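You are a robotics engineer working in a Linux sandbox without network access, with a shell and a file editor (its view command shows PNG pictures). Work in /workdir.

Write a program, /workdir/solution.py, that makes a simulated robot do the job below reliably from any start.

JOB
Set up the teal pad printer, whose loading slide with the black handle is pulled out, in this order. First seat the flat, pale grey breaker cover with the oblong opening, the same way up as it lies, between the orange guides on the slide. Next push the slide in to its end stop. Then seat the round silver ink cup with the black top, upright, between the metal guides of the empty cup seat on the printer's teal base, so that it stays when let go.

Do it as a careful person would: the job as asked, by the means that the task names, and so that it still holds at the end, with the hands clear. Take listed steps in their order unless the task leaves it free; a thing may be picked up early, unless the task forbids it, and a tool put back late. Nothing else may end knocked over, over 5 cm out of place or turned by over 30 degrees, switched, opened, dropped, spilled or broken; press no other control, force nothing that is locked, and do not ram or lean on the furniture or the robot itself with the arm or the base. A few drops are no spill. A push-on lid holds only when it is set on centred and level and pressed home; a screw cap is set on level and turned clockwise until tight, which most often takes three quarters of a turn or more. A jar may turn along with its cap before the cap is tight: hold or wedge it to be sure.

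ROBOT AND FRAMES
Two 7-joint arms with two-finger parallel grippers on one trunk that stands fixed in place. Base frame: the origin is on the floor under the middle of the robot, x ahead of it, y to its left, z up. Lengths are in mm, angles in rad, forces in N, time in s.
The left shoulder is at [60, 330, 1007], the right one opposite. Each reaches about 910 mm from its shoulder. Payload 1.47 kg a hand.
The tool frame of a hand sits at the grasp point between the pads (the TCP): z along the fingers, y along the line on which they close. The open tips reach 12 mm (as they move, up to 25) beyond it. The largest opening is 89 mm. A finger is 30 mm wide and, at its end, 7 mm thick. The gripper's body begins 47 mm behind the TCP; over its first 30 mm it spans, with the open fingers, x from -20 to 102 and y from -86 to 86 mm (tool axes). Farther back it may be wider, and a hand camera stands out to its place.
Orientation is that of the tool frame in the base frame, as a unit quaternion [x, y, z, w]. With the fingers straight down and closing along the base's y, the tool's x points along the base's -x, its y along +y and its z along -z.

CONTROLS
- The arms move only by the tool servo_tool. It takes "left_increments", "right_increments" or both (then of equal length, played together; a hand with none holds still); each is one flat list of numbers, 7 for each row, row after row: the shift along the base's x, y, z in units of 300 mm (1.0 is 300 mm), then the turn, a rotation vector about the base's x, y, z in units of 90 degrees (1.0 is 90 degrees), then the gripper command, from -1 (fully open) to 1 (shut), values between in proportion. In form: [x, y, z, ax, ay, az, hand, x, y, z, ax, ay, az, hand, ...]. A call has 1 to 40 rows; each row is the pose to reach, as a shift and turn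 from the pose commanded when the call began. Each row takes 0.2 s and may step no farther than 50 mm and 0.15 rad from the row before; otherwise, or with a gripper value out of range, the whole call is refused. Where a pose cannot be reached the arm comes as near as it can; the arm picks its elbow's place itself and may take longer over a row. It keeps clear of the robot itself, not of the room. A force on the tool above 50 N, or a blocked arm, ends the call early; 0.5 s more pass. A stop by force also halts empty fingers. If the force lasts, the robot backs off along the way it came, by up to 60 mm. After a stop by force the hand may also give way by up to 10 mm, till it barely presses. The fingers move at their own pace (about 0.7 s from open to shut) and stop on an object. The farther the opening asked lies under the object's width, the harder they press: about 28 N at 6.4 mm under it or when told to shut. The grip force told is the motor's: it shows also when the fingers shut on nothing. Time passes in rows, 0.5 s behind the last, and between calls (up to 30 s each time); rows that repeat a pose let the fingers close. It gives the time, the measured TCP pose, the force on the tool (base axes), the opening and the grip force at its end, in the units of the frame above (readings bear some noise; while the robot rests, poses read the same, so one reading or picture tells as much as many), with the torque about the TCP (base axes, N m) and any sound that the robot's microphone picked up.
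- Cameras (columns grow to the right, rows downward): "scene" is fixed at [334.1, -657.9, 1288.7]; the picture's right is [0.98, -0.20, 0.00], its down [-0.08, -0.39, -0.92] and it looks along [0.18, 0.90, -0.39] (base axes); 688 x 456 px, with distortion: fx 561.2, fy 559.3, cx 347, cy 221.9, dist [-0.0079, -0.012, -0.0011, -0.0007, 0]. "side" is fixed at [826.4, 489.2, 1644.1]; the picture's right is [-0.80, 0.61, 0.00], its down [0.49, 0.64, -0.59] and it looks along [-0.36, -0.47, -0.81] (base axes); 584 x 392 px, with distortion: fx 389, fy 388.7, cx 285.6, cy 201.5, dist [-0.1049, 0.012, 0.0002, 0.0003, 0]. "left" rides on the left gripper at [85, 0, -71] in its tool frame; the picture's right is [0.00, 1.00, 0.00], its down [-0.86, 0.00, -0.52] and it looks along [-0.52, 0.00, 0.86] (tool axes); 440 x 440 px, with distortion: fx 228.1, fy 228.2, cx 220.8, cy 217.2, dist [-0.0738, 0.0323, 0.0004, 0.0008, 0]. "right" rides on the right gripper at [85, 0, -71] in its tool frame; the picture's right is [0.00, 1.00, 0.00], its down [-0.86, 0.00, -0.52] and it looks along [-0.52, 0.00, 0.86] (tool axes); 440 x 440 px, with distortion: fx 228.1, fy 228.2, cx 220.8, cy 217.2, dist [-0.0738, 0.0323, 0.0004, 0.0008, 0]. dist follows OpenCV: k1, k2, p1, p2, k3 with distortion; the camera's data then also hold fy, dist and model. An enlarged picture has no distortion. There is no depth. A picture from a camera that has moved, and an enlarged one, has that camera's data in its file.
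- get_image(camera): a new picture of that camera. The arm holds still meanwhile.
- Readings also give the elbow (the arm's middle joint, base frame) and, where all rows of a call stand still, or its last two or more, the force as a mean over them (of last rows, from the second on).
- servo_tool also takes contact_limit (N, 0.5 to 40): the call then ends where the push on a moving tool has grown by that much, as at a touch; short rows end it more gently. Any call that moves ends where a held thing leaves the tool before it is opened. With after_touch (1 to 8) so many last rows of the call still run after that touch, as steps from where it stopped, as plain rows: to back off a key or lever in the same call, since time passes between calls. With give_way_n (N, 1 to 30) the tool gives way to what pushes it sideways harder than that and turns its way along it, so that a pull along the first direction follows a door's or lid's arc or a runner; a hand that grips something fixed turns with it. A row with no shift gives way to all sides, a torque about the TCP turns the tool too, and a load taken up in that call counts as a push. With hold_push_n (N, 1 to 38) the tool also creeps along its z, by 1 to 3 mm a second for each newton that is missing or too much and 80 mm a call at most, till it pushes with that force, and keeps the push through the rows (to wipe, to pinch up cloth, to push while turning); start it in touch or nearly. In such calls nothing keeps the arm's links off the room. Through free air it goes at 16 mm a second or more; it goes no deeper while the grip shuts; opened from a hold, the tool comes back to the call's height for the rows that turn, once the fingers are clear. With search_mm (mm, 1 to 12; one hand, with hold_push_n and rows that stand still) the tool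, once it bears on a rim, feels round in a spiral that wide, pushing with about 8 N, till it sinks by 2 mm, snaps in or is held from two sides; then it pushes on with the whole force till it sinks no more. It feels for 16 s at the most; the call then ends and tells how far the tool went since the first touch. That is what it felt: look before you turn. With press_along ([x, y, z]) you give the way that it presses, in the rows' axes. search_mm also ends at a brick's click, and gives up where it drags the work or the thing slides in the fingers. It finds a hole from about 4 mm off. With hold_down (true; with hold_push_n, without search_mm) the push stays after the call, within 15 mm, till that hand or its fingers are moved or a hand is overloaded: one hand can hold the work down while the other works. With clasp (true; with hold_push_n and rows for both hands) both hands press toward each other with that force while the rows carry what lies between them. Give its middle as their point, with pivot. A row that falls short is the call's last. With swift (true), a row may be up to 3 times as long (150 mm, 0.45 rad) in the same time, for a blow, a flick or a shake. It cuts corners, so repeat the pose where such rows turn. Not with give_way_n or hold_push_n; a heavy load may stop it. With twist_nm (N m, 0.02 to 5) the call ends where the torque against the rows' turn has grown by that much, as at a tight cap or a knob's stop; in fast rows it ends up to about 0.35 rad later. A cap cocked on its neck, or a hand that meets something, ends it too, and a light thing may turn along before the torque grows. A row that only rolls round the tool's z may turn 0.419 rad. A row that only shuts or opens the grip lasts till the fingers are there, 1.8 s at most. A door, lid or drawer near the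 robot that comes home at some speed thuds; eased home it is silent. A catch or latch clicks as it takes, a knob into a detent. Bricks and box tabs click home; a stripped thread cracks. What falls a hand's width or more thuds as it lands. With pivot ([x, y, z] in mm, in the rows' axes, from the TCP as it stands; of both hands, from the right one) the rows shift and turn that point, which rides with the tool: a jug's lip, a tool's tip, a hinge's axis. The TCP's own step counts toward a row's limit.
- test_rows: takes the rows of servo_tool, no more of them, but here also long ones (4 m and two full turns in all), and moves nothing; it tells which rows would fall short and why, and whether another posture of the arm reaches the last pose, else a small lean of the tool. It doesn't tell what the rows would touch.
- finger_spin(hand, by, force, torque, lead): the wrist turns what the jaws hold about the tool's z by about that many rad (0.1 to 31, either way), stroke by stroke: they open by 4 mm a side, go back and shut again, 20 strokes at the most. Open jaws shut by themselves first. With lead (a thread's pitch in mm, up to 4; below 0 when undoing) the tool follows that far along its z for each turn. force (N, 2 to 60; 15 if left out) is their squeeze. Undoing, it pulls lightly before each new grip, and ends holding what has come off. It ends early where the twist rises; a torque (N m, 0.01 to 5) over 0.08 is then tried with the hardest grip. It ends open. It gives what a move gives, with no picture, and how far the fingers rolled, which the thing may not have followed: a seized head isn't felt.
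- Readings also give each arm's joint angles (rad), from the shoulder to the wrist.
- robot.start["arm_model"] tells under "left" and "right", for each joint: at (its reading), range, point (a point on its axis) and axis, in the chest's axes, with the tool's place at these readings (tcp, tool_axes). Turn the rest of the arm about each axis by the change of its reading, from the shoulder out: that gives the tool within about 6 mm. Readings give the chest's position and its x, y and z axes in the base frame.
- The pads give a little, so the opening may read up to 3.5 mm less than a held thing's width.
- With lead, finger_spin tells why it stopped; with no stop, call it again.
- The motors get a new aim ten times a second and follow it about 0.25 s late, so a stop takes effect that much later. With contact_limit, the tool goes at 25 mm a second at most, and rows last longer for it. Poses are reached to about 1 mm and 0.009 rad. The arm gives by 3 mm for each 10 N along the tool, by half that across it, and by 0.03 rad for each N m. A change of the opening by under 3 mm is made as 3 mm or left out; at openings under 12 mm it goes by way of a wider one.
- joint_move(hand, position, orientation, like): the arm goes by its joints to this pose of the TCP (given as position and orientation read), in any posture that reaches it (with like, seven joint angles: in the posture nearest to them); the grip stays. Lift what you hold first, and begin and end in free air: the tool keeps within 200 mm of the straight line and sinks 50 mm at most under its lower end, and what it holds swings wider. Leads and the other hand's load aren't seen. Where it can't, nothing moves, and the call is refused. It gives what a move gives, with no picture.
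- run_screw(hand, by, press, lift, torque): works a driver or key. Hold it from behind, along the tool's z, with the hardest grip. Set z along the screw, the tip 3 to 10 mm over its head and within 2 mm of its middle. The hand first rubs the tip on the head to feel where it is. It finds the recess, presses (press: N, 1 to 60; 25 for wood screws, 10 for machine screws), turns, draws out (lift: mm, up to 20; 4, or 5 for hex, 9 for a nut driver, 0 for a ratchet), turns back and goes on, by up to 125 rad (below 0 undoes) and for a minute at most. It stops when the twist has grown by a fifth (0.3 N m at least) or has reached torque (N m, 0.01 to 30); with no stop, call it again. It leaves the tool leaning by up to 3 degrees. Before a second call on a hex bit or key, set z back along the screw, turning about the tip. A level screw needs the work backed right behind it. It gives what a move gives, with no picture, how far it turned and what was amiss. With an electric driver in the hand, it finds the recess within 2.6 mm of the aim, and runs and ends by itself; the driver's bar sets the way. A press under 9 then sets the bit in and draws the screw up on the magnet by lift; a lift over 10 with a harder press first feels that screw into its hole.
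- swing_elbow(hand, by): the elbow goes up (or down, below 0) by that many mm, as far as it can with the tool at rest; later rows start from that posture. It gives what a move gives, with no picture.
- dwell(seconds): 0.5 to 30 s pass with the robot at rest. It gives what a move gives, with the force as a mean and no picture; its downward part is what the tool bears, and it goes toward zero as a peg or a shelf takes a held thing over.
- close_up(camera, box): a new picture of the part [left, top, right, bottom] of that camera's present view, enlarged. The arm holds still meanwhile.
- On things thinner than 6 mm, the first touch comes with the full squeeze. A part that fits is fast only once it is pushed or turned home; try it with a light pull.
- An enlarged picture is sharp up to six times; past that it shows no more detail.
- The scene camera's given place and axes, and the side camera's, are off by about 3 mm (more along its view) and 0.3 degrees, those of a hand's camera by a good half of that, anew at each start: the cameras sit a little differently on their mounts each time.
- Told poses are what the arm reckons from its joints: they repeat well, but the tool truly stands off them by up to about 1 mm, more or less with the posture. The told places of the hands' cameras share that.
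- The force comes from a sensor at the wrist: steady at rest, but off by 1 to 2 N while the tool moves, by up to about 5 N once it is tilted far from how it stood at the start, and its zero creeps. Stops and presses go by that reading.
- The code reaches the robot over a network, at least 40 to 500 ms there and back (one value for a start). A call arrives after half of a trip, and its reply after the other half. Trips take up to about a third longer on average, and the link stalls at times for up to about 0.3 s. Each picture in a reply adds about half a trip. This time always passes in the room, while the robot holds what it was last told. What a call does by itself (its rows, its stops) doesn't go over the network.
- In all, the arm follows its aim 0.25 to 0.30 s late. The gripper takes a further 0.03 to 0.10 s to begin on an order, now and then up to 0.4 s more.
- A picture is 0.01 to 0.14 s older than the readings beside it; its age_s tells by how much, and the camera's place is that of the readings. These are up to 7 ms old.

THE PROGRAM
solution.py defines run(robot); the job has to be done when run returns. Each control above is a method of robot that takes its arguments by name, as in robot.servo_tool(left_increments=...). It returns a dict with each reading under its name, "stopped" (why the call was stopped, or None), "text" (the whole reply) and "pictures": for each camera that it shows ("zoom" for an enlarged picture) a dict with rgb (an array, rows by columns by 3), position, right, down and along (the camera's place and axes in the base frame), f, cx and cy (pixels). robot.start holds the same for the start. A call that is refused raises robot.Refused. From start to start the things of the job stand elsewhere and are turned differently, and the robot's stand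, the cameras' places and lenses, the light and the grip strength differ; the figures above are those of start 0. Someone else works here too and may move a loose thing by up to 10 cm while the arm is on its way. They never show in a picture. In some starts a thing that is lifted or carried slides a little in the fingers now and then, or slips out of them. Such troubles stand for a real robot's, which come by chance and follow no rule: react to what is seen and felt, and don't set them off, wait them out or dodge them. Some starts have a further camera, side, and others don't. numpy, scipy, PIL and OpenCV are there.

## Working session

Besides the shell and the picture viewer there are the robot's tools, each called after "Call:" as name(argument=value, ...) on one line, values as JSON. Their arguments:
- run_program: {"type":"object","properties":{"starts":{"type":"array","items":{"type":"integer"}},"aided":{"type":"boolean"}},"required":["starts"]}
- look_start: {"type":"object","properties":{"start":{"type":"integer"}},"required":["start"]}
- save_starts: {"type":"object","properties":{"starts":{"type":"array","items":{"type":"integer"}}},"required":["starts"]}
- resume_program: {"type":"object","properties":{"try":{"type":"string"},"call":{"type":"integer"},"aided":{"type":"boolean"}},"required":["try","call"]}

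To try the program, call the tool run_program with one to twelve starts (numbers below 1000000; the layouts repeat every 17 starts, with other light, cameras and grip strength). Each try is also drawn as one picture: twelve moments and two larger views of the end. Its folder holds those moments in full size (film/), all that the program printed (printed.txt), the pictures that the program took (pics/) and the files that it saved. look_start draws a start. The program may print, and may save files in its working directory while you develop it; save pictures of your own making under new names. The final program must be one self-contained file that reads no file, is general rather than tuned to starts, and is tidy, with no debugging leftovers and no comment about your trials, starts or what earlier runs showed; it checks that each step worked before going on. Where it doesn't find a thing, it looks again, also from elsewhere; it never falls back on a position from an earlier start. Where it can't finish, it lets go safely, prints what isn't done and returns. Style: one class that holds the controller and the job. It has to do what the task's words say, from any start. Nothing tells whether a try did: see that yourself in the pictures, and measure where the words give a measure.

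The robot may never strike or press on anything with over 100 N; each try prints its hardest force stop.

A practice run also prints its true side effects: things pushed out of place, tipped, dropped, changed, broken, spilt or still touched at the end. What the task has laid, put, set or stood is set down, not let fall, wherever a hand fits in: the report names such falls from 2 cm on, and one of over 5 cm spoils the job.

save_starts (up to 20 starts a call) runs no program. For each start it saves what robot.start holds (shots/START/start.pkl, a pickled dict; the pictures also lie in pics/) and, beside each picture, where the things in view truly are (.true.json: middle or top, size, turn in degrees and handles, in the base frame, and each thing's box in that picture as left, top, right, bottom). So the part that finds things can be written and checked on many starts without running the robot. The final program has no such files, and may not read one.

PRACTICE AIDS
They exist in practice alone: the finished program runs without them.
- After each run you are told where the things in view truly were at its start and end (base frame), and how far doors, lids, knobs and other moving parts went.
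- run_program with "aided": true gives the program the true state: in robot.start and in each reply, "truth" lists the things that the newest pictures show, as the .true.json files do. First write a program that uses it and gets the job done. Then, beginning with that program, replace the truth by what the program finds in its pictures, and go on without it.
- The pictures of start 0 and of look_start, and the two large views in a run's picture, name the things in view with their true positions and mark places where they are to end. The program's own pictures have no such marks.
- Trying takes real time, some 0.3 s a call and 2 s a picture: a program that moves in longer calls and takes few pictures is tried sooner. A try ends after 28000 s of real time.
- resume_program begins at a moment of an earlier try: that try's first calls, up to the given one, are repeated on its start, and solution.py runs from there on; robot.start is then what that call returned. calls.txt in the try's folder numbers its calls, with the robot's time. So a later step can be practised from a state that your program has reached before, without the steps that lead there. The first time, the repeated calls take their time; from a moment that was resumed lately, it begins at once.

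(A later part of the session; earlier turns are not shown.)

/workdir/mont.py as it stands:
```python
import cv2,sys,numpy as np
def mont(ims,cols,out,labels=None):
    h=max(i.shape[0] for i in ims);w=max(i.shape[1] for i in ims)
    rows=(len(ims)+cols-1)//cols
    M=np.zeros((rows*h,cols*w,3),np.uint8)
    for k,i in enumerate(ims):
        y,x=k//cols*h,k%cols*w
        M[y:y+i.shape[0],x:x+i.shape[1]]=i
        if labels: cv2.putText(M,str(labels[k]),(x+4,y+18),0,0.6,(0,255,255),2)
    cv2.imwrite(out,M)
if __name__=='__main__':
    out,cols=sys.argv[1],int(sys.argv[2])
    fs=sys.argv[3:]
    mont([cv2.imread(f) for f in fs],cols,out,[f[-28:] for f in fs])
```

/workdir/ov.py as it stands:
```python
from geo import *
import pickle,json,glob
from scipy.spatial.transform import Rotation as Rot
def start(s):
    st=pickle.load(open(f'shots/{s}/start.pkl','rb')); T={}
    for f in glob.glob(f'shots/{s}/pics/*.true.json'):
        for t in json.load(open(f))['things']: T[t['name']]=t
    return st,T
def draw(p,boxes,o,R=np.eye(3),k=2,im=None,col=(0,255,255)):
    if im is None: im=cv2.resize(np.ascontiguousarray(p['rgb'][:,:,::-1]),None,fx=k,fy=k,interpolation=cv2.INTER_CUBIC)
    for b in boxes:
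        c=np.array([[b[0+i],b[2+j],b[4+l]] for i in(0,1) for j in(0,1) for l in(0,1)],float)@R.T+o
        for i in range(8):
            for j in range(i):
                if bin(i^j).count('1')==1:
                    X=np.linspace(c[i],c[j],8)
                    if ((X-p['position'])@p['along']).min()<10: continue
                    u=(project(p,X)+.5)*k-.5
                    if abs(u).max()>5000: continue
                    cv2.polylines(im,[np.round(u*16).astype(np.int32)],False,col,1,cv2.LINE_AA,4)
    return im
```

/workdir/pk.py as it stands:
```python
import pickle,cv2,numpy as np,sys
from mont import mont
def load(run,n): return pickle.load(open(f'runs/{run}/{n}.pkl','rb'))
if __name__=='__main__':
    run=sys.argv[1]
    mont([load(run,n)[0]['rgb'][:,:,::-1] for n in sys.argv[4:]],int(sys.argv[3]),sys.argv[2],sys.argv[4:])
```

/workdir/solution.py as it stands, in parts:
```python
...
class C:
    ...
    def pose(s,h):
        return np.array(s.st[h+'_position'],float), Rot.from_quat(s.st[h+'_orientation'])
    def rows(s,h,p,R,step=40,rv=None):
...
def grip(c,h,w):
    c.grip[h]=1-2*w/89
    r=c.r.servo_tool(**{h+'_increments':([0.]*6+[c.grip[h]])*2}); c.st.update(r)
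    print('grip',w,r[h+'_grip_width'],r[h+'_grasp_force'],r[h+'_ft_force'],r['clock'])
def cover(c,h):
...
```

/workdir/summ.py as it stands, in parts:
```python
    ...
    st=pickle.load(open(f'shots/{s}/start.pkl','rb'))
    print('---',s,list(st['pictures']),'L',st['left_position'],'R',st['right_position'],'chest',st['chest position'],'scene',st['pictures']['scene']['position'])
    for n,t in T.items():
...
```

View /workdir/v/a.png

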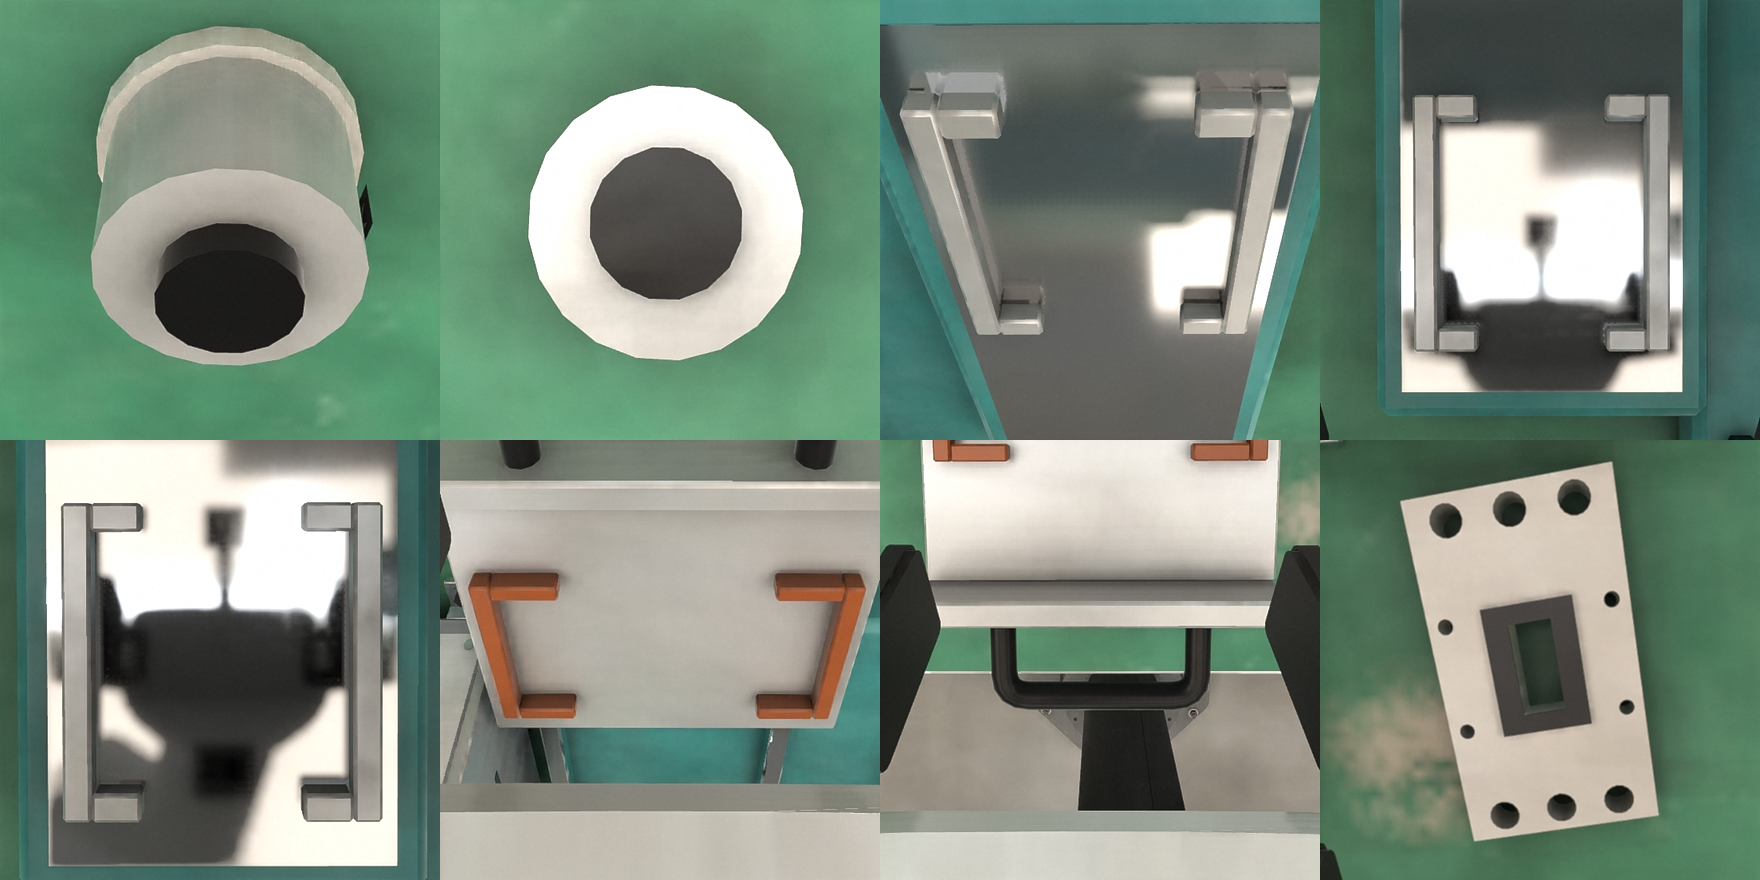

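```bash
mkdir -p /workdir/src; cd /workdir; cat > src/a_geometry.py <<'E'
"""Set up the pad printer: seat the cover, push the slide in, seat the ink cup.

Lengths are in mm and angles in degrees.  A pose is a 4 x 4 matrix.  The printer's
frame lies midway between the orange guides of the pulled-out slide, on the slide's
top, with x pointing into the printer.  A loose thing's frame lies in the middle of
its underside.
"""
from itertools import product

import cv2
import numpy as np
from numpy.linalg import inv, norm
from scipy.ndimage import map_coordinates, maximum_filter
from scipy.sparse.csgraph import dijkstra
from scipy.spatial.transform import Rotation


# ---------------------------------------------------------------- geometry

def frame(x=0.0, y=0.0, z=0.0, yaw=0.0):
    c, s = np.cos(np.radians(yaw)), np.sin(np.radians(yaw))
    return np.array([[c, -s, 0, x], [s, c, 0, y], [0, 0, 1, z], [0, 0, 0, 1]], float)


def rigid(position, rotation):
    pose = frame(*position)
    pose[:3, :3] = rotation.as_matrix()
    return pose


def hand_frame(x, y, z, facing, tilt):
    """A tool pose whose camera side heads to `facing`, its fingers tilted that way."""
    return rigid((x, y, z), Rotation.from_euler("ZYX", [facing, -tilt, 180], degrees=True))


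def apply(pose, points):
    return np.asarray(points, float) @ np.swapaxes(pose[..., :3, :3], -1, -2) + (
        pose[..., None, :3, 3] if pose.ndim > 2 else pose[:3, 3])


def turn_between(a, b):
    """The rotation vector (rad, base axes) that turns pose a into pose b."""
    return Rotation.from_matrix(b[:3, :3] @ a[:3, :3].T).as_rotvec()


def distance(a, b):
    return norm(a[:3, 3] - b[:3, 3])


def lean(pose):
    return np.degrees(np.arccos(np.clip(pose[2, 2], -1, 1)))


def yaw_of(pose):
    return np.degrees(np.arctan2(pose[1, 0], pose[0, 0]))


def wrap(angle):
    return (angle + 180) % 360 - 180


def rectangle(x0, x1, y0, y1):
    return np.array([(x0, y0), (x1, y0), (x1, y1), (x0, y1)], float)


def disc(radius, x=0.0, y=0.0):
    sides = max(8, int(radius * 1.5))
    angles = np.arange(sides) * 2 * np.pi / sides
    return radius / np.cos(np.pi / sides) * np.c_[np.cos(angles), np.sin(angles)] + (x, y)


def bracket(half_x, half_y, gap, wall, side):
    """A C-shaped guide round one end of a nest, open towards the nest's middle."""
    half = [(half_x, half_y), (half_x, gap), (half_x + wall, gap), (half_x + wall, half_y + wall)]
    return side * np.array(half + [(-x, y) for x, y in half[::-1]], float)


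def capsule(a, b, radius):
    """A chain of balls (x, y, z, radius) from a to b."""
    count = 1 + int(np.ceil(norm(np.subtract(b, a)) / max(radius, 7)))
    return np.linspace([*a, radius], [*b, radius], count)


def placed(pose, boxes):
    """Boxes (x0, x1, y0, y1, z0, z1) at a pose, each as (base-to-box pose, half size)."""
    spans = np.reshape(boxes, (-1, 3, 2))
    return [(inv(pose @ frame(*span.mean(1))), (span[:, 1] - span[:, 0]) / 2) for span in spans]


def gaps(poses, balls, boxes):
    """The least gap between the balls and each box, for each pose of the balls."""
    centres = apply(poses, balls[:, :3])
    least = []
    for to_box, half in boxes:
        outside = np.abs(apply(to_box, centres)) - half
        gap = norm(np.maximum(outside, 0), axis=-1) + np.minimum(outside.max(-1), 0)
        least.append((gap - balls[:, 3]).min(-1))
    return np.stack(least, -1)


E
cat > src/b_shapes.py <<'E'
# ---------------------------------------------------------------- the robot

HANDS = ("left", "right")
SHOULDERS = {"left": np.array([60, 330, 1007]), "right": np.array([60, -330, 1007])}
OPEN = 89
# The linkage swings, so the fingertips and the knuckles move with the opening.
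OPENINGS = (0, 30, 40, 60, 75, 89)
TIP_REACH = (24.4, 24.4, 23.8, 21.3, 17.6, 12.3)
KNUCKLE_Y = (53, 66, 70, 78, 83, 87)
KNUCKLE_Z = (-37, -45, -48, -55, -61, -67)


def tip_reach(opening):
    return np.interp(opening, OPENINGS, TIP_REACH)


def hand_balls(opening):
    """The hand as balls in the tool frame."""
    tip, jaw = tip_reach(opening), opening / 2
    knuckle = (0, np.interp(opening, OPENINGS, KNUCKLE_Y) - 11, np.interp(opening, OPENINGS, KNUCKLE_Z))
    half = np.vstack(
        [capsule((x, jaw + 3.5, tip - 3.5), (x, jaw + 3.5, tip - 36), 3.7) for x in (-12, 0, 12)]
        + [capsule((0, jaw + 5, tip - 15), (0, jaw + 5, tip - 42), 8.5),
           capsule((0, jaw + 5, tip - 42), knuckle, 11),
           capsule(knuckle, (0, 40, -100), 12),
           capsule((0, 0, -70), (0, 30, -70), 25),
           capsule((0, 18, -95), (0, 18, -150), 38)])
    return np.vstack([half, half * (1, -1, 1, 1),
                      capsule((-42, 0, -92), (-42, 0, -106), 19),
                      capsule((86, 0, -73), (86, 0, -73), 24),
                      capsule((80, 0, -85), (37, 0, -125), 14),
                      capsule((0, 0, -170), (0, 0, -270), 50)])


# ---------------------------------------------------------------- the printer and its parts

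BENCH = -56
STROKE = 130
SEAT_AT = (140, 206, -6)
HANDLE_FRONT, HANDLE_HEIGHT = -164, 12
PRINTER_BOXES = (
    (50, 290, -275, -95, -56, 212),     # control box with its lamps
    (18, 50, -158, -122, 10, 48),       # power switch
    (32, 50, -242, -214, 15, 43),       # print button
    (30, 50, -275, -95, -56, -44),      # feet
    (85, 400, -15, 85, 190, 430),       # head
    (90, 170, -5, 75, 80, 190),         # printing pad
    (30, 400, -85, 152, -56, -22),      # base
    (70, 305, 148, 264, -56, -6))       # block under the cup seat
SLIDE_BOXES = (
    (-108, 73, -83, 83, -12, 0),        # plate
    (-120, -108, -87, 87, -13, 24),     # front plate
    (-164, -120, -51, 51, 6, 18))       # handle
GUIDE_BOXES = ((-48.5, 48.5, 42, 76, 0, 8), (-48.5, 48.5, -76, -42, 0, 8))
# Room that the hands stay out of: the bench itself, and its back, where other work lies.
KEEP_OUT = ((-200, 500, -900, 900, -200, -66), (40, 500, 287, 900, -56, 35))

# A shape is a list of upright prisms: (outline, bottom, top, channel, sign).  The sign
# tells whether the prism is higher or lower in that channel than what is round it (0: either).
PALE, WARM = 0, 1
GUIDES = [(bracket(40.5, 68, 42, 8, side), 0, 8, WARM, 1) for side in (1, -1)]
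SEAT = [(rectangle(-63, 157, -50, 50), 0, 0, WARM, 1)] + [
    (bracket(36, 36, 22, 8, side), 7.5, 7.5, PALE, 0) for side in (1, -1)]
COVER_SHAPE = ([(rectangle(-37.5, 37.5, -65, 65), 0, 20, PALE, 1),
                (rectangle(-17, 17, -24, 24), 20, 20, PALE, -1)]
               + [(disc(5.75, x, y), 20, 20, PALE, -1) for x in (-23, 0, 23) for y in (-56, 56)]
               + [(disc(2.75, x, y), 20, 20, PALE, -1) for x in (-31, 31) for y in (-20, 20)])
CUP_SHAPE = [(disc(30.5), 0, 46, PALE, 1), (disc(16), 46, 56, PALE, -1)]


E
cat > src/c_vision.py <<'E'
# ---------------------------------------------------------------- vision

def channels(picture):
    red, green, blue = np.moveaxis(picture["rgb"].astype(np.float32), -1, 0)
    warm = red - (green + blue) / 2
    return np.stack([cv2.GaussianBlur(layer, (0, 0), 0.6) for layer in (red + warm / 2, warm)])


def project(view, points):
    """Pixel columns and rows of points; NaN where a point is not in the picture."""
    x, y, z = np.moveaxis((points - view["position"]) @ np.c_[view["right"], view["down"], view["along"]], -1, 0)
    z = np.where(z > 0.4 * np.hypot(x, y), z, np.nan)
    x, y = x / z, y / z
    k1, k2, p1, p2, k3 = view.get("dist", np.zeros(5))
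    r2 = x * x + y * y
    radial = 1 + r2 * (k1 + r2 * (k2 + r2 * k3))
    column = view["cx"] + view["f"] * (x * radial + 2 * p1 * x * y + p2 * (r2 + 2 * x * x))
    row = view["cy"] + view.get("fy", view["f"]) * (y * radial + 2 * p2 * x * y + p1 * (r2 + 2 * y * y))
    rows, columns = view["rgb"].shape[:2]
    inside = (column > 2) & (column < columns - 3) & (row > 2) & (row < rows - 3)
    return np.where(inside[..., None], np.stack([column, row], -1), np.nan)


def hidden(view, points, boxes):
    """Which points the hands or the boxes hide from the camera."""
    eye = view["position"]
    rays = points - eye
    length = norm(rays, axis=1, keepdims=True)
    centres, radii = view["balls"][:, :3] - eye, view["balls"][:, 3]
    along = rays / length @ centres.T
    passing = (centres ** 2).sum(1) - along ** 2
    blocked = ((passing < (radii + 1) ** 2) & (along > 2 * radii) & (along < length)).any(1)
    for to_box, half in boxes:
        origin = apply(to_box, eye)
        local = rays @ to_box[:3, :3].T + 1e-9
        ends = np.stack([(-half - origin) / local, (half - origin) / local])
        enter, leave = ends.min(0).max(1), ends.max(0).min(1)
        blocked |= (enter < leave) & (enter > 0) & (enter < 1 - 8 / length[:, 0])
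    return blocked


def edge_samples(shape):
    """Rows of x, y, outward normal, bottom, top, channel, sign and prism number."""
    rows = []
    for number, (outline, *rest) in enumerate(shape):
        for a, b in zip(outline, np.roll(outline, -1, 0)):
            count = max(1, int(norm(b - a) / 4))
            dx, dy = (b - a) / norm(b - a)
            rows += [[*(a + (b - a) * (k + 0.5) / count), dy, -dx, *rest, number] for k in range(count)]
    return np.array(rows)


def match_edges(view, samples, pose, span, boxes):
    """Look across each visible edge sample, `span` mm each way, for the picture's edge.

    Gives the samples' numbers, their misses (mm), how the misses change with the pose
    (shift and turn in its own axes), a pixel's size (mm), and whether an edge was there.
    """
    outward = np.c_[samples[:, 2:4], np.zeros(len(samples))]
    eye = apply(inv(pose), view["position"])
    wall_shows = ((eye[:2] - samples[:, :2]) * outward[:, :2]).sum(1) > 0
    local = np.c_[samples[:, :2], np.where(wall_shows, samples[:, 4], samples[:, 5])]
    points = apply(pose, local)
    pixels = project(view, points)
    flow = np.stack([(project(view, points + 0.1 * axis) - pixels) / 0.1 for axis in pose[:3, :3].T], -1)
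    seen = np.flatnonzero(np.isfinite(flow).all((1, 2)) & ~hidden(view, points, boxes))
    samples, outward, local, pixels, flow = (a[seen] for a in (samples, outward, local, pixels, flow))

    tangent = np.einsum("nij,nj->ni", flow, np.cross((0, 0, 1), outward))
    across = tangent[:, ::-1] * (1, -1) / norm(tangent, axis=1, keepdims=True)
    gain = np.einsum("ni,nij->nj", across, flow)
    across *= np.sign((gain * outward).sum(1))[:, None]
    gain = np.einsum("ni,nij->nj", across, flow)
    pixel = 1 / norm(gain, axis=1)
    ticks = np.linspace(-1, 1, 33)
    offsets = ticks * (span / pixel + 1.5)[:, None]

    def sample(shift):
        at = pixels[:, None] + (offsets + shift)[..., None] * across[:, None]
        layer = np.broadcast_to(samples[:, 6:7], offsets.shape)
        return map_coordinates(view["layers"], [layer, at[..., 1], at[..., 0]], order=1, mode="nearest")

    step = sample(-1) - sample(1)
    step = np.where(samples[:, 7:8] == 0, np.abs(step), step * samples[:, 7:8])
    peak = (step[:, 1:-1] >= step[:, :-2]) & (step[:, 1:-1] > step[:, 2:])
    best = 1 + np.argmax(peak * step[:, 1:-1] * (1 - 0.5 * ticks[1:-1] ** 2), axis=1)
    each = np.arange(len(seen))
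    before, top, after = (step[each, best + k] for k in (-1, 0, 1))
    fraction = np.clip((before - after) / np.minimum(2 * (before - 2 * top + after), -1e-6), -1, 1)
    miss = (offsets[each, best] + fraction * (offsets[:, 1] - offsets[:, 0])) * pixel
    unit = gain * pixel[:, None]
    return seen, miss, np.c_[unit, np.cross(local, unit)], pixel, peak[each, best - 1] & (top > 9)


def fit(view, shape, guess, slack, boxes=(), span=8):
    """Fit a shape to the picture's edges, starting from a guess.

    `slack` is how far the guess may be off: mm along, and degrees about, its own axes.
    Gives the pose and a score: the share of the edges in view that were found.
    """
    samples = edge_samples(shape)
    stiffness = np.diag(1 / np.r_[slack[:3], np.radians(slack[3:])] ** 2)
    change, pose = np.zeros(6), guess
    for reach in (span, span, span / 2, span / 4, 1, 0.5):
        seen, miss, slope, pixel, found = match_edges(view, samples, pose, reach, boxes)
        if found.sum() < 20:
            return guess, 0.0
        noise = np.hypot(0.4 * pixel, 0.3)
        step = np.zeros(6)
        for width in (1, 0.5, 0.25, 0.25):
            weight = found / (1 + ((miss - slope @ step) / np.hypot(noise, width * reach)) ** 2) ** 2
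            weight *= 0.25 / noise ** 2
            step = np.linalg.solve(slope.T @ (weight[:, None] * slope) + stiffness,
                                   slope.T @ (weight * miss) - stiffness @ change)
        change += step
        pose = guess @ rigid(change[:3], Rotation.from_rotvec(change[3:]))
    good = found & (np.abs(miss - slope @ step) < 2 * noise)
    first = samples[seen, 8] == 0
    groups = [part for part in (first, ~first) if part.sum() > 5]
    return pose, np.mean([good[part].mean() for part in groups]) * min(1, len(seen) / len(samples) / 0.3)


def candidates(view, shape, heights, yaws, count):
    """Poses at which the picture, laid flat at the shape's top, is most like the shape."""
    cell, corner = 2.5, np.array([250, -700])
    x, y = np.meshgrid(np.arange(corner[0], 1000, cell), np.arange(corner[1], 700, cell))
    half = int(max(norm(outline, axis=1).max() for outline, *_ in shape) / cell) + 4
    stencils = []
    for yaw in yaws:
        paint = np.zeros((2 * half + 1,) * 2, np.float32)
        for outline, *_, sign in shape:
            corners = outline @ frame(yaw=yaw)[:2, :2].T / cell + half
            cv2.fillPoly(paint, [np.int32(np.round(corners * 16))], float(sign > 0), shift=4)
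        mask = cv2.dilate(paint, np.ones((7, 7)))
        paint = cv2.GaussianBlur(paint, (0, 0), 1)
        paint = (paint - paint[mask > 0].mean()) * mask
        stencils.append((yaw, paint / norm(paint), mask / mask.sum(), mask.sum()))
    found = []
    for height in heights:
        pixels = project(view, np.dstack([x, y, np.full_like(x, height + shape[0][2])]))
        pixels = np.nan_to_num(pixels, nan=-10).astype(np.float32)
        flat = cv2.GaussianBlur(cv2.remap(view["layers"][shape[0][3]], pixels, None, cv2.INTER_LINEAR), (0, 0), 0.8)
        likeness = []
        for _, paint, mask, area in stencils:
            spread = cv2.filter2D(flat ** 2, -1, mask) - cv2.filter2D(flat, -1, mask) ** 2
            likeness.append(cv2.filter2D(flat, -1, paint) / np.sqrt(area * (np.maximum(spread, 0) + 200)))
        best = np.max(likeness, 0)
        for row, column in np.argwhere((best == maximum_filter(best, 11)) & (best > 0.25)):
            yaw = yaws[np.argmax([layer[row, column] for layer in likeness])]
            found.append((best[row, column], frame(x[row, column], y[row, column], height, yaw)))
    return [pose for _, pose in sorted(found, key=lambda item: -item[0])[:count]]


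E
cat > vt.py <<'E'
"""offline vision tests"""
import time,sys,pickle,json,glob
exec(open('src/a_geometry.py').read()); exec(open('src/b_shapes.py').read()); exec(open('src/c_vision.py').read())
from ov import start
from pk import load
from mont import mont
def tool(st,h): return rigid(st[h+'_position'],Rotation.from_quat(st[h+'_orientation']))
def mkview(p,st):
    v=dict(p); v['layers']=channels(p); b=[]
    for h in HANDS:
        x=hand_balls(st[h+'_grip_width']); b.append(np.c_[apply(tool(st,h),x[:,:3]),x[:,3]])
    v['balls']=np.vstack(b); return v
def overlay(v,shape,pose,boxes=(),k=2,im=None):
    if im is None: im=cv2.resize(np.ascontiguousarray(v['rgb'][:,:,::-1]),None,fx=k,fy=k,interpolation=cv2.INTER_CUBIC)
    s=edge_samples(shape)
    seen,miss,slope,pixel,found=match_edges(v,s,pose,0.5,boxes)
    eye=apply(inv(pose),v['position']); w=((eye[:2]-s[:,:2])*s[:,2:4]).sum(1)>0
    u=project(v,apply(pose,np.c_[s[:,:2],np.where(w,s[:,4],s[:,5])]))
    good=found&(abs(miss)<2*np.hypot(.4*pixel,.3))
    for i,g in zip(seen,good):
        cv2.circle(im,tuple(np.int32(np.round(((u[i]+.5)*k-.5)*16))),16,(255,0,0) if g else (0,0,255),-1,cv2.LINE_AA,4)
    return im
def fmt(p): 
    e=Rotation.from_matrix(p[:3,:3]).as_euler('ZYX',degrees=True)
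    return '(%6.1f %6.1f %6.1f | %6.1f %4.1f %4.1f)'%(*p[:3,3],*e)
E
cat > t.py <<'E'
from vt import *
for s in map(int,sys.argv[1:]):
    st,T=start(s); F=frame(*T['pad printer fixture']['top'])
    boxes=placed(F,PRINTER_BOXES)+placed(F,SLIDE_BOXES)
    c=T['blank breaker cover']; C=frame(*c['centre'][:2],820,c['yaw']); K=frame(*T['ink cup']['centre'][:2],820)
    for cam,p in st['pictures'].items():
        v=mkview(p,st); out=[]; t0=time.time()
        hs=p['position'][2]-np.geomspace(200,900,20); hs=hs[(hs>650)&(hs<1050)]
        for name,shape,tr,heights,yaws,slack,b in (('G',GUIDES,F,hs,range(-30,31,10),(20,20,30,.05,.05,10),()),('C',COVER_SHAPE,C,[820],range(0,180,10),(20,20,3,.05,.05,20),boxes),('K',CUP_SHAPE,K,[820],[0],(20,20,3,.05,.05,.05),boxes)):
            r=[fit(v,shape,g,slack,b) for g in candidates(v,shape,heights,yaws,6)]
            ok=[(sc,i,q) for i,(q,sc) in enumerate(r) if distance(q,tr)<15]; bad=[sc for q,sc in r if distance(q,tr)>=15]
            if ok:
                sc,i,q=max(ok,key=lambda x:x[0]); e=q[:3,3]-tr[:3,3]
                out.append('%s %.2f #%d %5.1f %5.1f %5.1f %4.1f / %.2f'%(name,sc,i,*e,(yaw_of(q)-yaw_of(tr)+90)%180-90,max(bad+[0])))
            else: out.append('%s ---- %25s / %.2f'%(name,'',max(bad+[0])))
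        print(s,'%5s'%cam,' | '.join(out),'%.1fs'%(time.time()-t0),flush=True)
E
python3 t.py 0 1 2 3 4 5 6 7 8
```

```text
0 scene G 0.50 #0  -2.4   0.6   0.0  0.1 / 0.44 | C 1.00 #0  -0.4   1.3  -0.0 -0.2 / 0.27 | K 0.53 #0  -2.5  -4.7   0.1  0.0 / 0.33 2.8s
0 right G 0.58 #0  10.5  -0.6  -7.1 -0.4 / 0.52 | C 0.92 #0   1.5  -3.5  -0.0 -0.3 / 0.42 | K 0.56 #0   0.1  -4.5   1.0  0.0 / 0.21 2.9s
0  left G 0.59 #2 -10.8   3.2   7.1 -0.6 / 0.63 | C 0.92 #0  -0.7   1.9  -0.7 -0.2 / 0.24 | K 0.64 #0   1.8   4.1  -0.6 -0.0 / 0.27 2.6s
0  side G 0.96 #1  -0.3   0.7   4.8  0.1 / 0.52 | C 0.92 #0  -1.8  -2.5   0.9 -0.1 / 0.21 | K 0.84 #0  -1.5   0.3  -0.1 -0.0 / 0.00 1.5s
1 scene G 0.64 #0   0.4   0.7  -3.0 -0.0 / 0.38 | C 0.88 #0   2.2   7.4   0.2  0.3 / 0.23 | K 0.54 #0   3.8   6.6   0.9  0.0 / 0.15 2.5s
1 right G 0.80 #3  -7.5   1.3   0.8  0.1 / 0.83 | C 0.96 #0  -3.2   2.2  -1.6  0.4 / 0.41 | K ----                           / 0.35 2.7s
1  left G 0.77 #5   2.5  -1.9  -5.1  0.4 / 0.36 | C 0.98 #0  -2.9   0.4  -3.3 -0.1 / 0.26 | K ----                           / 0.30 2.7s
1  side G ----                           / 0.00 | C 0.70 #0  -2.7   6.1   0.1 -0.0 / 0.74 | K 0.68 #0  -1.8   6.4   0.1 -0.0 / 0.25 0.6s
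2 scene G 0.65 #0   0.4  -5.4  -4.1 -0.1 / 0.42 | C 0.91 #0   0.8   2.4   0.1 -0.2 / 0.00 | K ----                           / 0.26 2.2s
2 right G 0.61 #2   5.4   2.9   1.6  0.2 / 0.83 | C 0.98 #0   0.6   0.4   2.4  0.2 / 0.23 | K 0.69 #0   3.2   2.2  -0.8 -0.0 / 0.31 2.6s
2  left G 0.84 #1   9.5  -5.7  -7.4 -0.6 / 0.86 | C ----                           / 0.49 | K 0.55 #0  -1.4  -1.0   1.0 -0.0 / 0.18 2.9s
2  side G 0.74 #0  -1.7  -0.3   5.9 -0.0 / 0.46 | C 0.65 #1  -3.8  -4.1  -0.0  0.1 / 0.41 | K ----                           / 0.33 1.4s
3 scene G ----                           / 0.54 | C 0.95 #0   2.7  -1.2   1.5  0.2 / 0.48 | K ----                           / 0.31 2.6s
3 right G 0.57 #4  -6.9  -3.1   9.6  0.5 / 0.56 | C 0.98 #0  -2.1  -2.7   2.3  0.4 / 0.29 | K ----                           / 0.30 2.8s
3  left G ----                           / 0.97 | C 0.99 #0  -1.1   0.4  -0.2  0.7 / 0.52 | K 0.76 #0  -3.2   0.2   0.2 -0.0 / 0.23 3.0s
3  side G 0.47 #1  -6.3 -10.1   0.3 -0.1 / 0.45 | C ----                           / 0.85 | K 0.71 #0 -10.0  -6.2   0.3 -0.0 / 0.32 2.3s
4 scene G 0.62 #0   3.8   0.7   5.6  0.3 / 0.49 | C 0.92 #0   8.4  -6.9   1.7  0.1 / 0.60 | K 0.50 #0   6.8  -4.0  -0.0  0.0 / 0.25 2.5s
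4 right G 0.82 #5   0.6  -0.5  -0.8  0.5 / 0.49 | C 0.89 #0  -2.6  -1.1   0.1 -0.1 / 0.38 | K 0.59 #0  -0.5   0.6   0.1 -0.0 / 0.29 3.0s
4  left G 0.54 #1   9.2  -5.0  -6.6  0.7 / 0.76 | C 0.93 #0  -2.0  -1.2  -0.7  0.1 / 0.45 | K 0.75 #0  -4.0  -0.9   1.8  0.0 / 0.18 2.9s
4  side G 0.93 #1   1.6  -3.9   0.2 -0.2 / 0.71 | C 0.78 #0   2.0  -3.9  -0.2  0.4 / 0.00 | K 0.83 #0   2.1  -2.3   0.2 -0.0 / 0.30 1.6s
5 scene G 0.66 #0   1.0  -1.8  -0.5 -0.2 / 0.51 | C 0.92 #0  -1.0  -3.7  -0.1  0.0 / 0.00 | K 0.54 #0   3.0   1.9   1.1  0.0 / 0.00 2.6s
5 right G 0.64 #0   3.9   0.7   0.5 -0.5 / 0.51 | C 0.99 #0  -0.1   0.4  -0.5 -0.0 / 0.24 | K 0.82 #0   1.6   0.7   0.0 -0.0 / 0.34 2.9s
5  left G 0.64 #1  -8.5   0.0   6.9 -0.8 / 0.59 | C ----                           / 0.37 | K 0.63 #0  -2.3  -0.8   0.4 -0.0 / 0.17 3.1s
5  side G ----                           / 0.00 | C 0.81 #0  -0.1  -8.4   0.2  0.1 / 0.29 | K 0.78 #0   2.0  -5.6   0.1  0.0 / 0.39 0.6s
6 scene G 0.45 #0   4.6   6.9   0.0 -0.7 / 0.53 | C 0.95 #0   0.1   2.9  -1.3 -0.5 / 0.44 | K ----                           / 0.30 2.9s
6 right G 0.74 #3  -8.9  -1.4   8.4  0.9 / 0.57 | C 0.98 #0  -1.1  -0.5   4.4 -0.6 / 0.35 | K ----                           / 0.28 2.9s
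6  left G ----                           / 0.95 | C 0.94 #0  -3.6  -0.0  -1.1 -0.4 / 0.53 | K 0.62 #0  -5.7  -5.2  -0.1 -0.0 / 0.28 3.1s
6  side G 0.88 #0   3.1  -4.7   2.8  0.1 / 0.42 | C 0.94 #0   2.6  -6.5   0.5 -0.5 / 0.41 | K 0.77 #0   2.1  -3.7  -0.2 -0.0 / 0.00 2.0s
7 scene G 0.62 #1  -1.0   1.3   2.3 -1.4 / 0.59 | C 0.50 #2  -1.8  -7.5   0.4 -0.9 / 0.46 | K 0.53 #0  -2.0   1.5   1.6 -0.0 / 0.23 2.8s
7 right G 0.72 #1  -1.2   0.0   3.5  1.7 / 0.45 | C 0.83 #0  -0.6   0.0   1.4 -0.2 / 0.47 | K 0.55 #0   2.1   3.6  -0.6 -0.0 / 0.29 3.1s
7  left G 0.55 #1   0.2  -5.9  -2.0  1.0 / 0.23 | C 0.95 #0  -1.7  -4.7   1.8  0.2 / 0.51 | K 0.84 #0  -2.9  -5.5   0.2  0.0 / 0.17 3.0s
7  side G 0.75 #1  -3.5  -7.4  -3.5 -0.1 / 0.43 | C 0.94 #0  -3.7  -2.7   0.4  0.0 / 0.28 | K 0.79 #0  -2.8  -3.3  -0.2  0.0 / 0.26 2.0s
8 scene G 0.62 #0  -5.1  -6.0   8.6 -1.0 / 0.61 | C 0.96 #0  -0.9  -2.7   4.9 -0.1 / 0.29 | K ----                           / 0.70 3.1s
8 right G 0.68 #2   5.4   2.2  -9.1  0.7 / 0.74 | C 0.95 #0  -5.5  -0.3  -0.6  0.4 / 0.30 | K 0.57 #0  -6.9  -1.9   0.4  0.0 / 0.31 3.0s
8  left G 0.61 #1   2.5  -0.5  -6.9  0.6 / 0.40 | C 0.90 #2  -1.3   4.0  -0.6  0.8 / 0.43 | K 0.56 #0  -2.5   1.1   0.5 -0.0 / 0.00 3.0s
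8  side G 0.71 #0  -1.9  -8.8  -0.9 -0.0 / 0.72 | C 0.98 #1  -1.4  -5.6   0.2 -0.4 / 0.00 | K 0.65 #0  -1.7  -3.9   0.6 -0.0 / 0.42 2.1s
```

```bash
cd /workdir; cat > t.py <<'E'
from vt import *
F=frame(640,44,876); boxes=placed(F,PRINTER_BOXES)
ims=[]
def go(run,name,shape,g,slack,b=(),span=8,crop=None):
    p,st=load(run,name); v=mkview(p,st)
    q,sc=fit(v,shape,g(st) if callable(g) else g,slack,b(st) if callable(b) else b,span)
    g0=g(st) if callable(g) else g
    print(run,name,fmt(q),'d',np.round(q[:3,3]-g0[:3,3],1),round(sc,2))
    im=overlay(v,shape,q,b(st) if callable(b) else b,k=2); ims.append(im); return q
L=(10,10,5,3,3,5); U=(10,10,5,.05,.05,5); KK=(10,10,5,3,3,.05)
hc=lambda st: frame(*(np.array(st['left_position'])-(0,0,21)))
hk=lambda st: frame(*(np.array(st['left_position'])-(0,0,38)))
cb=lambda st: placed(hc(st),[(-37.5,37.5,-65,65,0,20)])
kb=lambda st: sum([placed(hk(st)@frame(yaw=a),[(-31,31,-16,16,0,46)]) for a in (0,60,120)],[])
go('005_start0','hover0_a',COVER_SHAPE,hc,L)
go('005_start0','hover0_a',GUIDES,frame(643,44,876),U,cb)
go('005_start0','seated_a',COVER_SHAPE,frame(643,44,876),L)
go('005_start0','seated_a',GUIDES,frame(643,44,876),U,placed(frame(643,44,876),[(-37.5,37.5,-65,65,0,20)]))
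go('004_start0','cuppre_a',CUP_SHAPE,frame(519,311,820),KK)
go('004_start0','cuphover1_a',CUP_SHAPE,hk,KK)
go('004_start0','cuphover1_a',SEAT,frame(780,250,870),U,kb,4)
go('004_start0','cupseated_a',CUP_SHAPE,frame(780,250,870),KK)
go('004_start0','cupseated_a',SEAT,frame(780,250,870),U,sum([placed(frame(780,250,870,a),[(-31,31,-16,16,0,46)]) for a in (0,60,120)],[]),4)
go('002_start0','cup_a',CUP_SHAPE,frame(519,311,820),KK)
go('004_start0','pushed_a',GUIDES,frame(770,44,876),U)
go('004_start0','pushed_a',SEAT,frame(780,250,870),U,(),4)
mont(ims[:6],3,'v/a.png'); mont(ims[6:],3,'v/b.png')
for n in ('fix1_a','fix90_a','fix180_a','fix270_a'): go('003_start0',n,GUIDES,F,U)
for n in ('seat180_a','seat180b_a'): go('003_start0',n,SEAT,frame(780,250,870),U,(),4)
for n in ('cup180_a',): go('003_start0',n,CUP_SHAPE,frame(519,311,820),KK)
for n in ('cover0_a','cover1_a'): go('003_start0',n,COVER_SHAPE,frame(588,-148,820,98),L)
E
python3 t.py
```

```text
005_start0 hover0_a ( 639.2   44.3  921.3 |   -0.3  0.2 -0.2) d [-0.5  0.4  1.2] 0.9
005_start0 hover0_a ( 641.3   44.9  875.2 |    0.1 -0.0  0.0) d [-1.7  0.9 -0.8] 0.88
005_start0 seated_a ( 640.5   44.0  877.0 |    0.2  0.3  0.1) d [-2.5 -0.   1. ] 0.91
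005_start0 seated_a ( 641.9   44.4  875.6 |   -0.0  0.0  0.0) d [-1.1  0.4 -0.4] 0.92
004_start0 cuppre_a ( 520.8  310.7  821.1 |    0.0 -3.8 -0.7) d [ 1.8 -0.3  1.1] 0.78
004_start0 cuphover1_a ( 776.2  249.3  889.7 |   -0.0  2.7 -0.0) d [-3.5 -0.5 -0.7] 0.9
004_start0 cuphover1_a ( 782.2  250.2  871.8 |   -0.2  0.0 -0.0) d [2.2 0.2 1.8] 0.74
004_start0 cupseated_a ( 780.2  250.2  869.0 |   -0.0  0.5 -0.0) d [ 0.2  0.2 -1. ] 0.84
004_start0 cupseated_a ( 782.4  250.0  871.3 |    0.1  0.0  0.0) d [ 2.4 -0.   1.3] 0.81
002_start0 cup_a ( 511.8  311.8  825.5 |   -0.0  2.7 -1.7) d [-7.2  0.8  5.5] 0.63
004_start0 pushed_a ( 769.7   45.0  875.8 |    0.0 -0.0  0.0) d [-0.3  1.  -0.2] 0.64
004_start0 pushed_a ( 779.3  250.4  871.4 |    0.2  0.0  0.0) d [-0.7  0.4  1.4] 0.79
003_start0 fix1_a ( 641.8   46.0  875.8 |   -0.1  0.0  0.0) d [ 1.8  2.  -0.2] 0.55
003_start0 fix90_a ( 639.1   44.9  875.8 |   -0.1  0.0  0.0) d [-0.9  0.9 -0.2] 0.64
003_start0 fix180_a ( 640.2   44.6  875.6 |   -0.0  0.0 -0.0) d [ 0.2  0.6 -0.4] 0.58
003_start0 fix270_a ( 639.9   45.1  874.9 |   -0.1 -0.0 -0.0) d [-0.1  1.1 -1.1] 0.68
003_start0 seat180_a ( 783.0  250.4  872.5 |   -0.1  0.0  0.0) d [3.  0.4 2.5] 0.75
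003_start0 seat180b_a ( 782.7  250.4  872.5 |    0.0  0.0  0.0) d [2.7 0.4 2.5] 0.78
003_start0 cup180_a ( 519.1  310.8  820.1 |   -0.0 -0.1  0.1) d [ 0.1 -0.2  0.1] 1.0
003_start0 cover0_a ( 589.0 -150.2  821.6 |   97.6  0.0  0.0) d [ 1.  -2.2  1.6] 0.93
003_start0 cover1_a ( 587.2 -145.2  821.3 |   97.5 -0.3 -0.2) d [-0.8  2.8  1.3] 1.0
```

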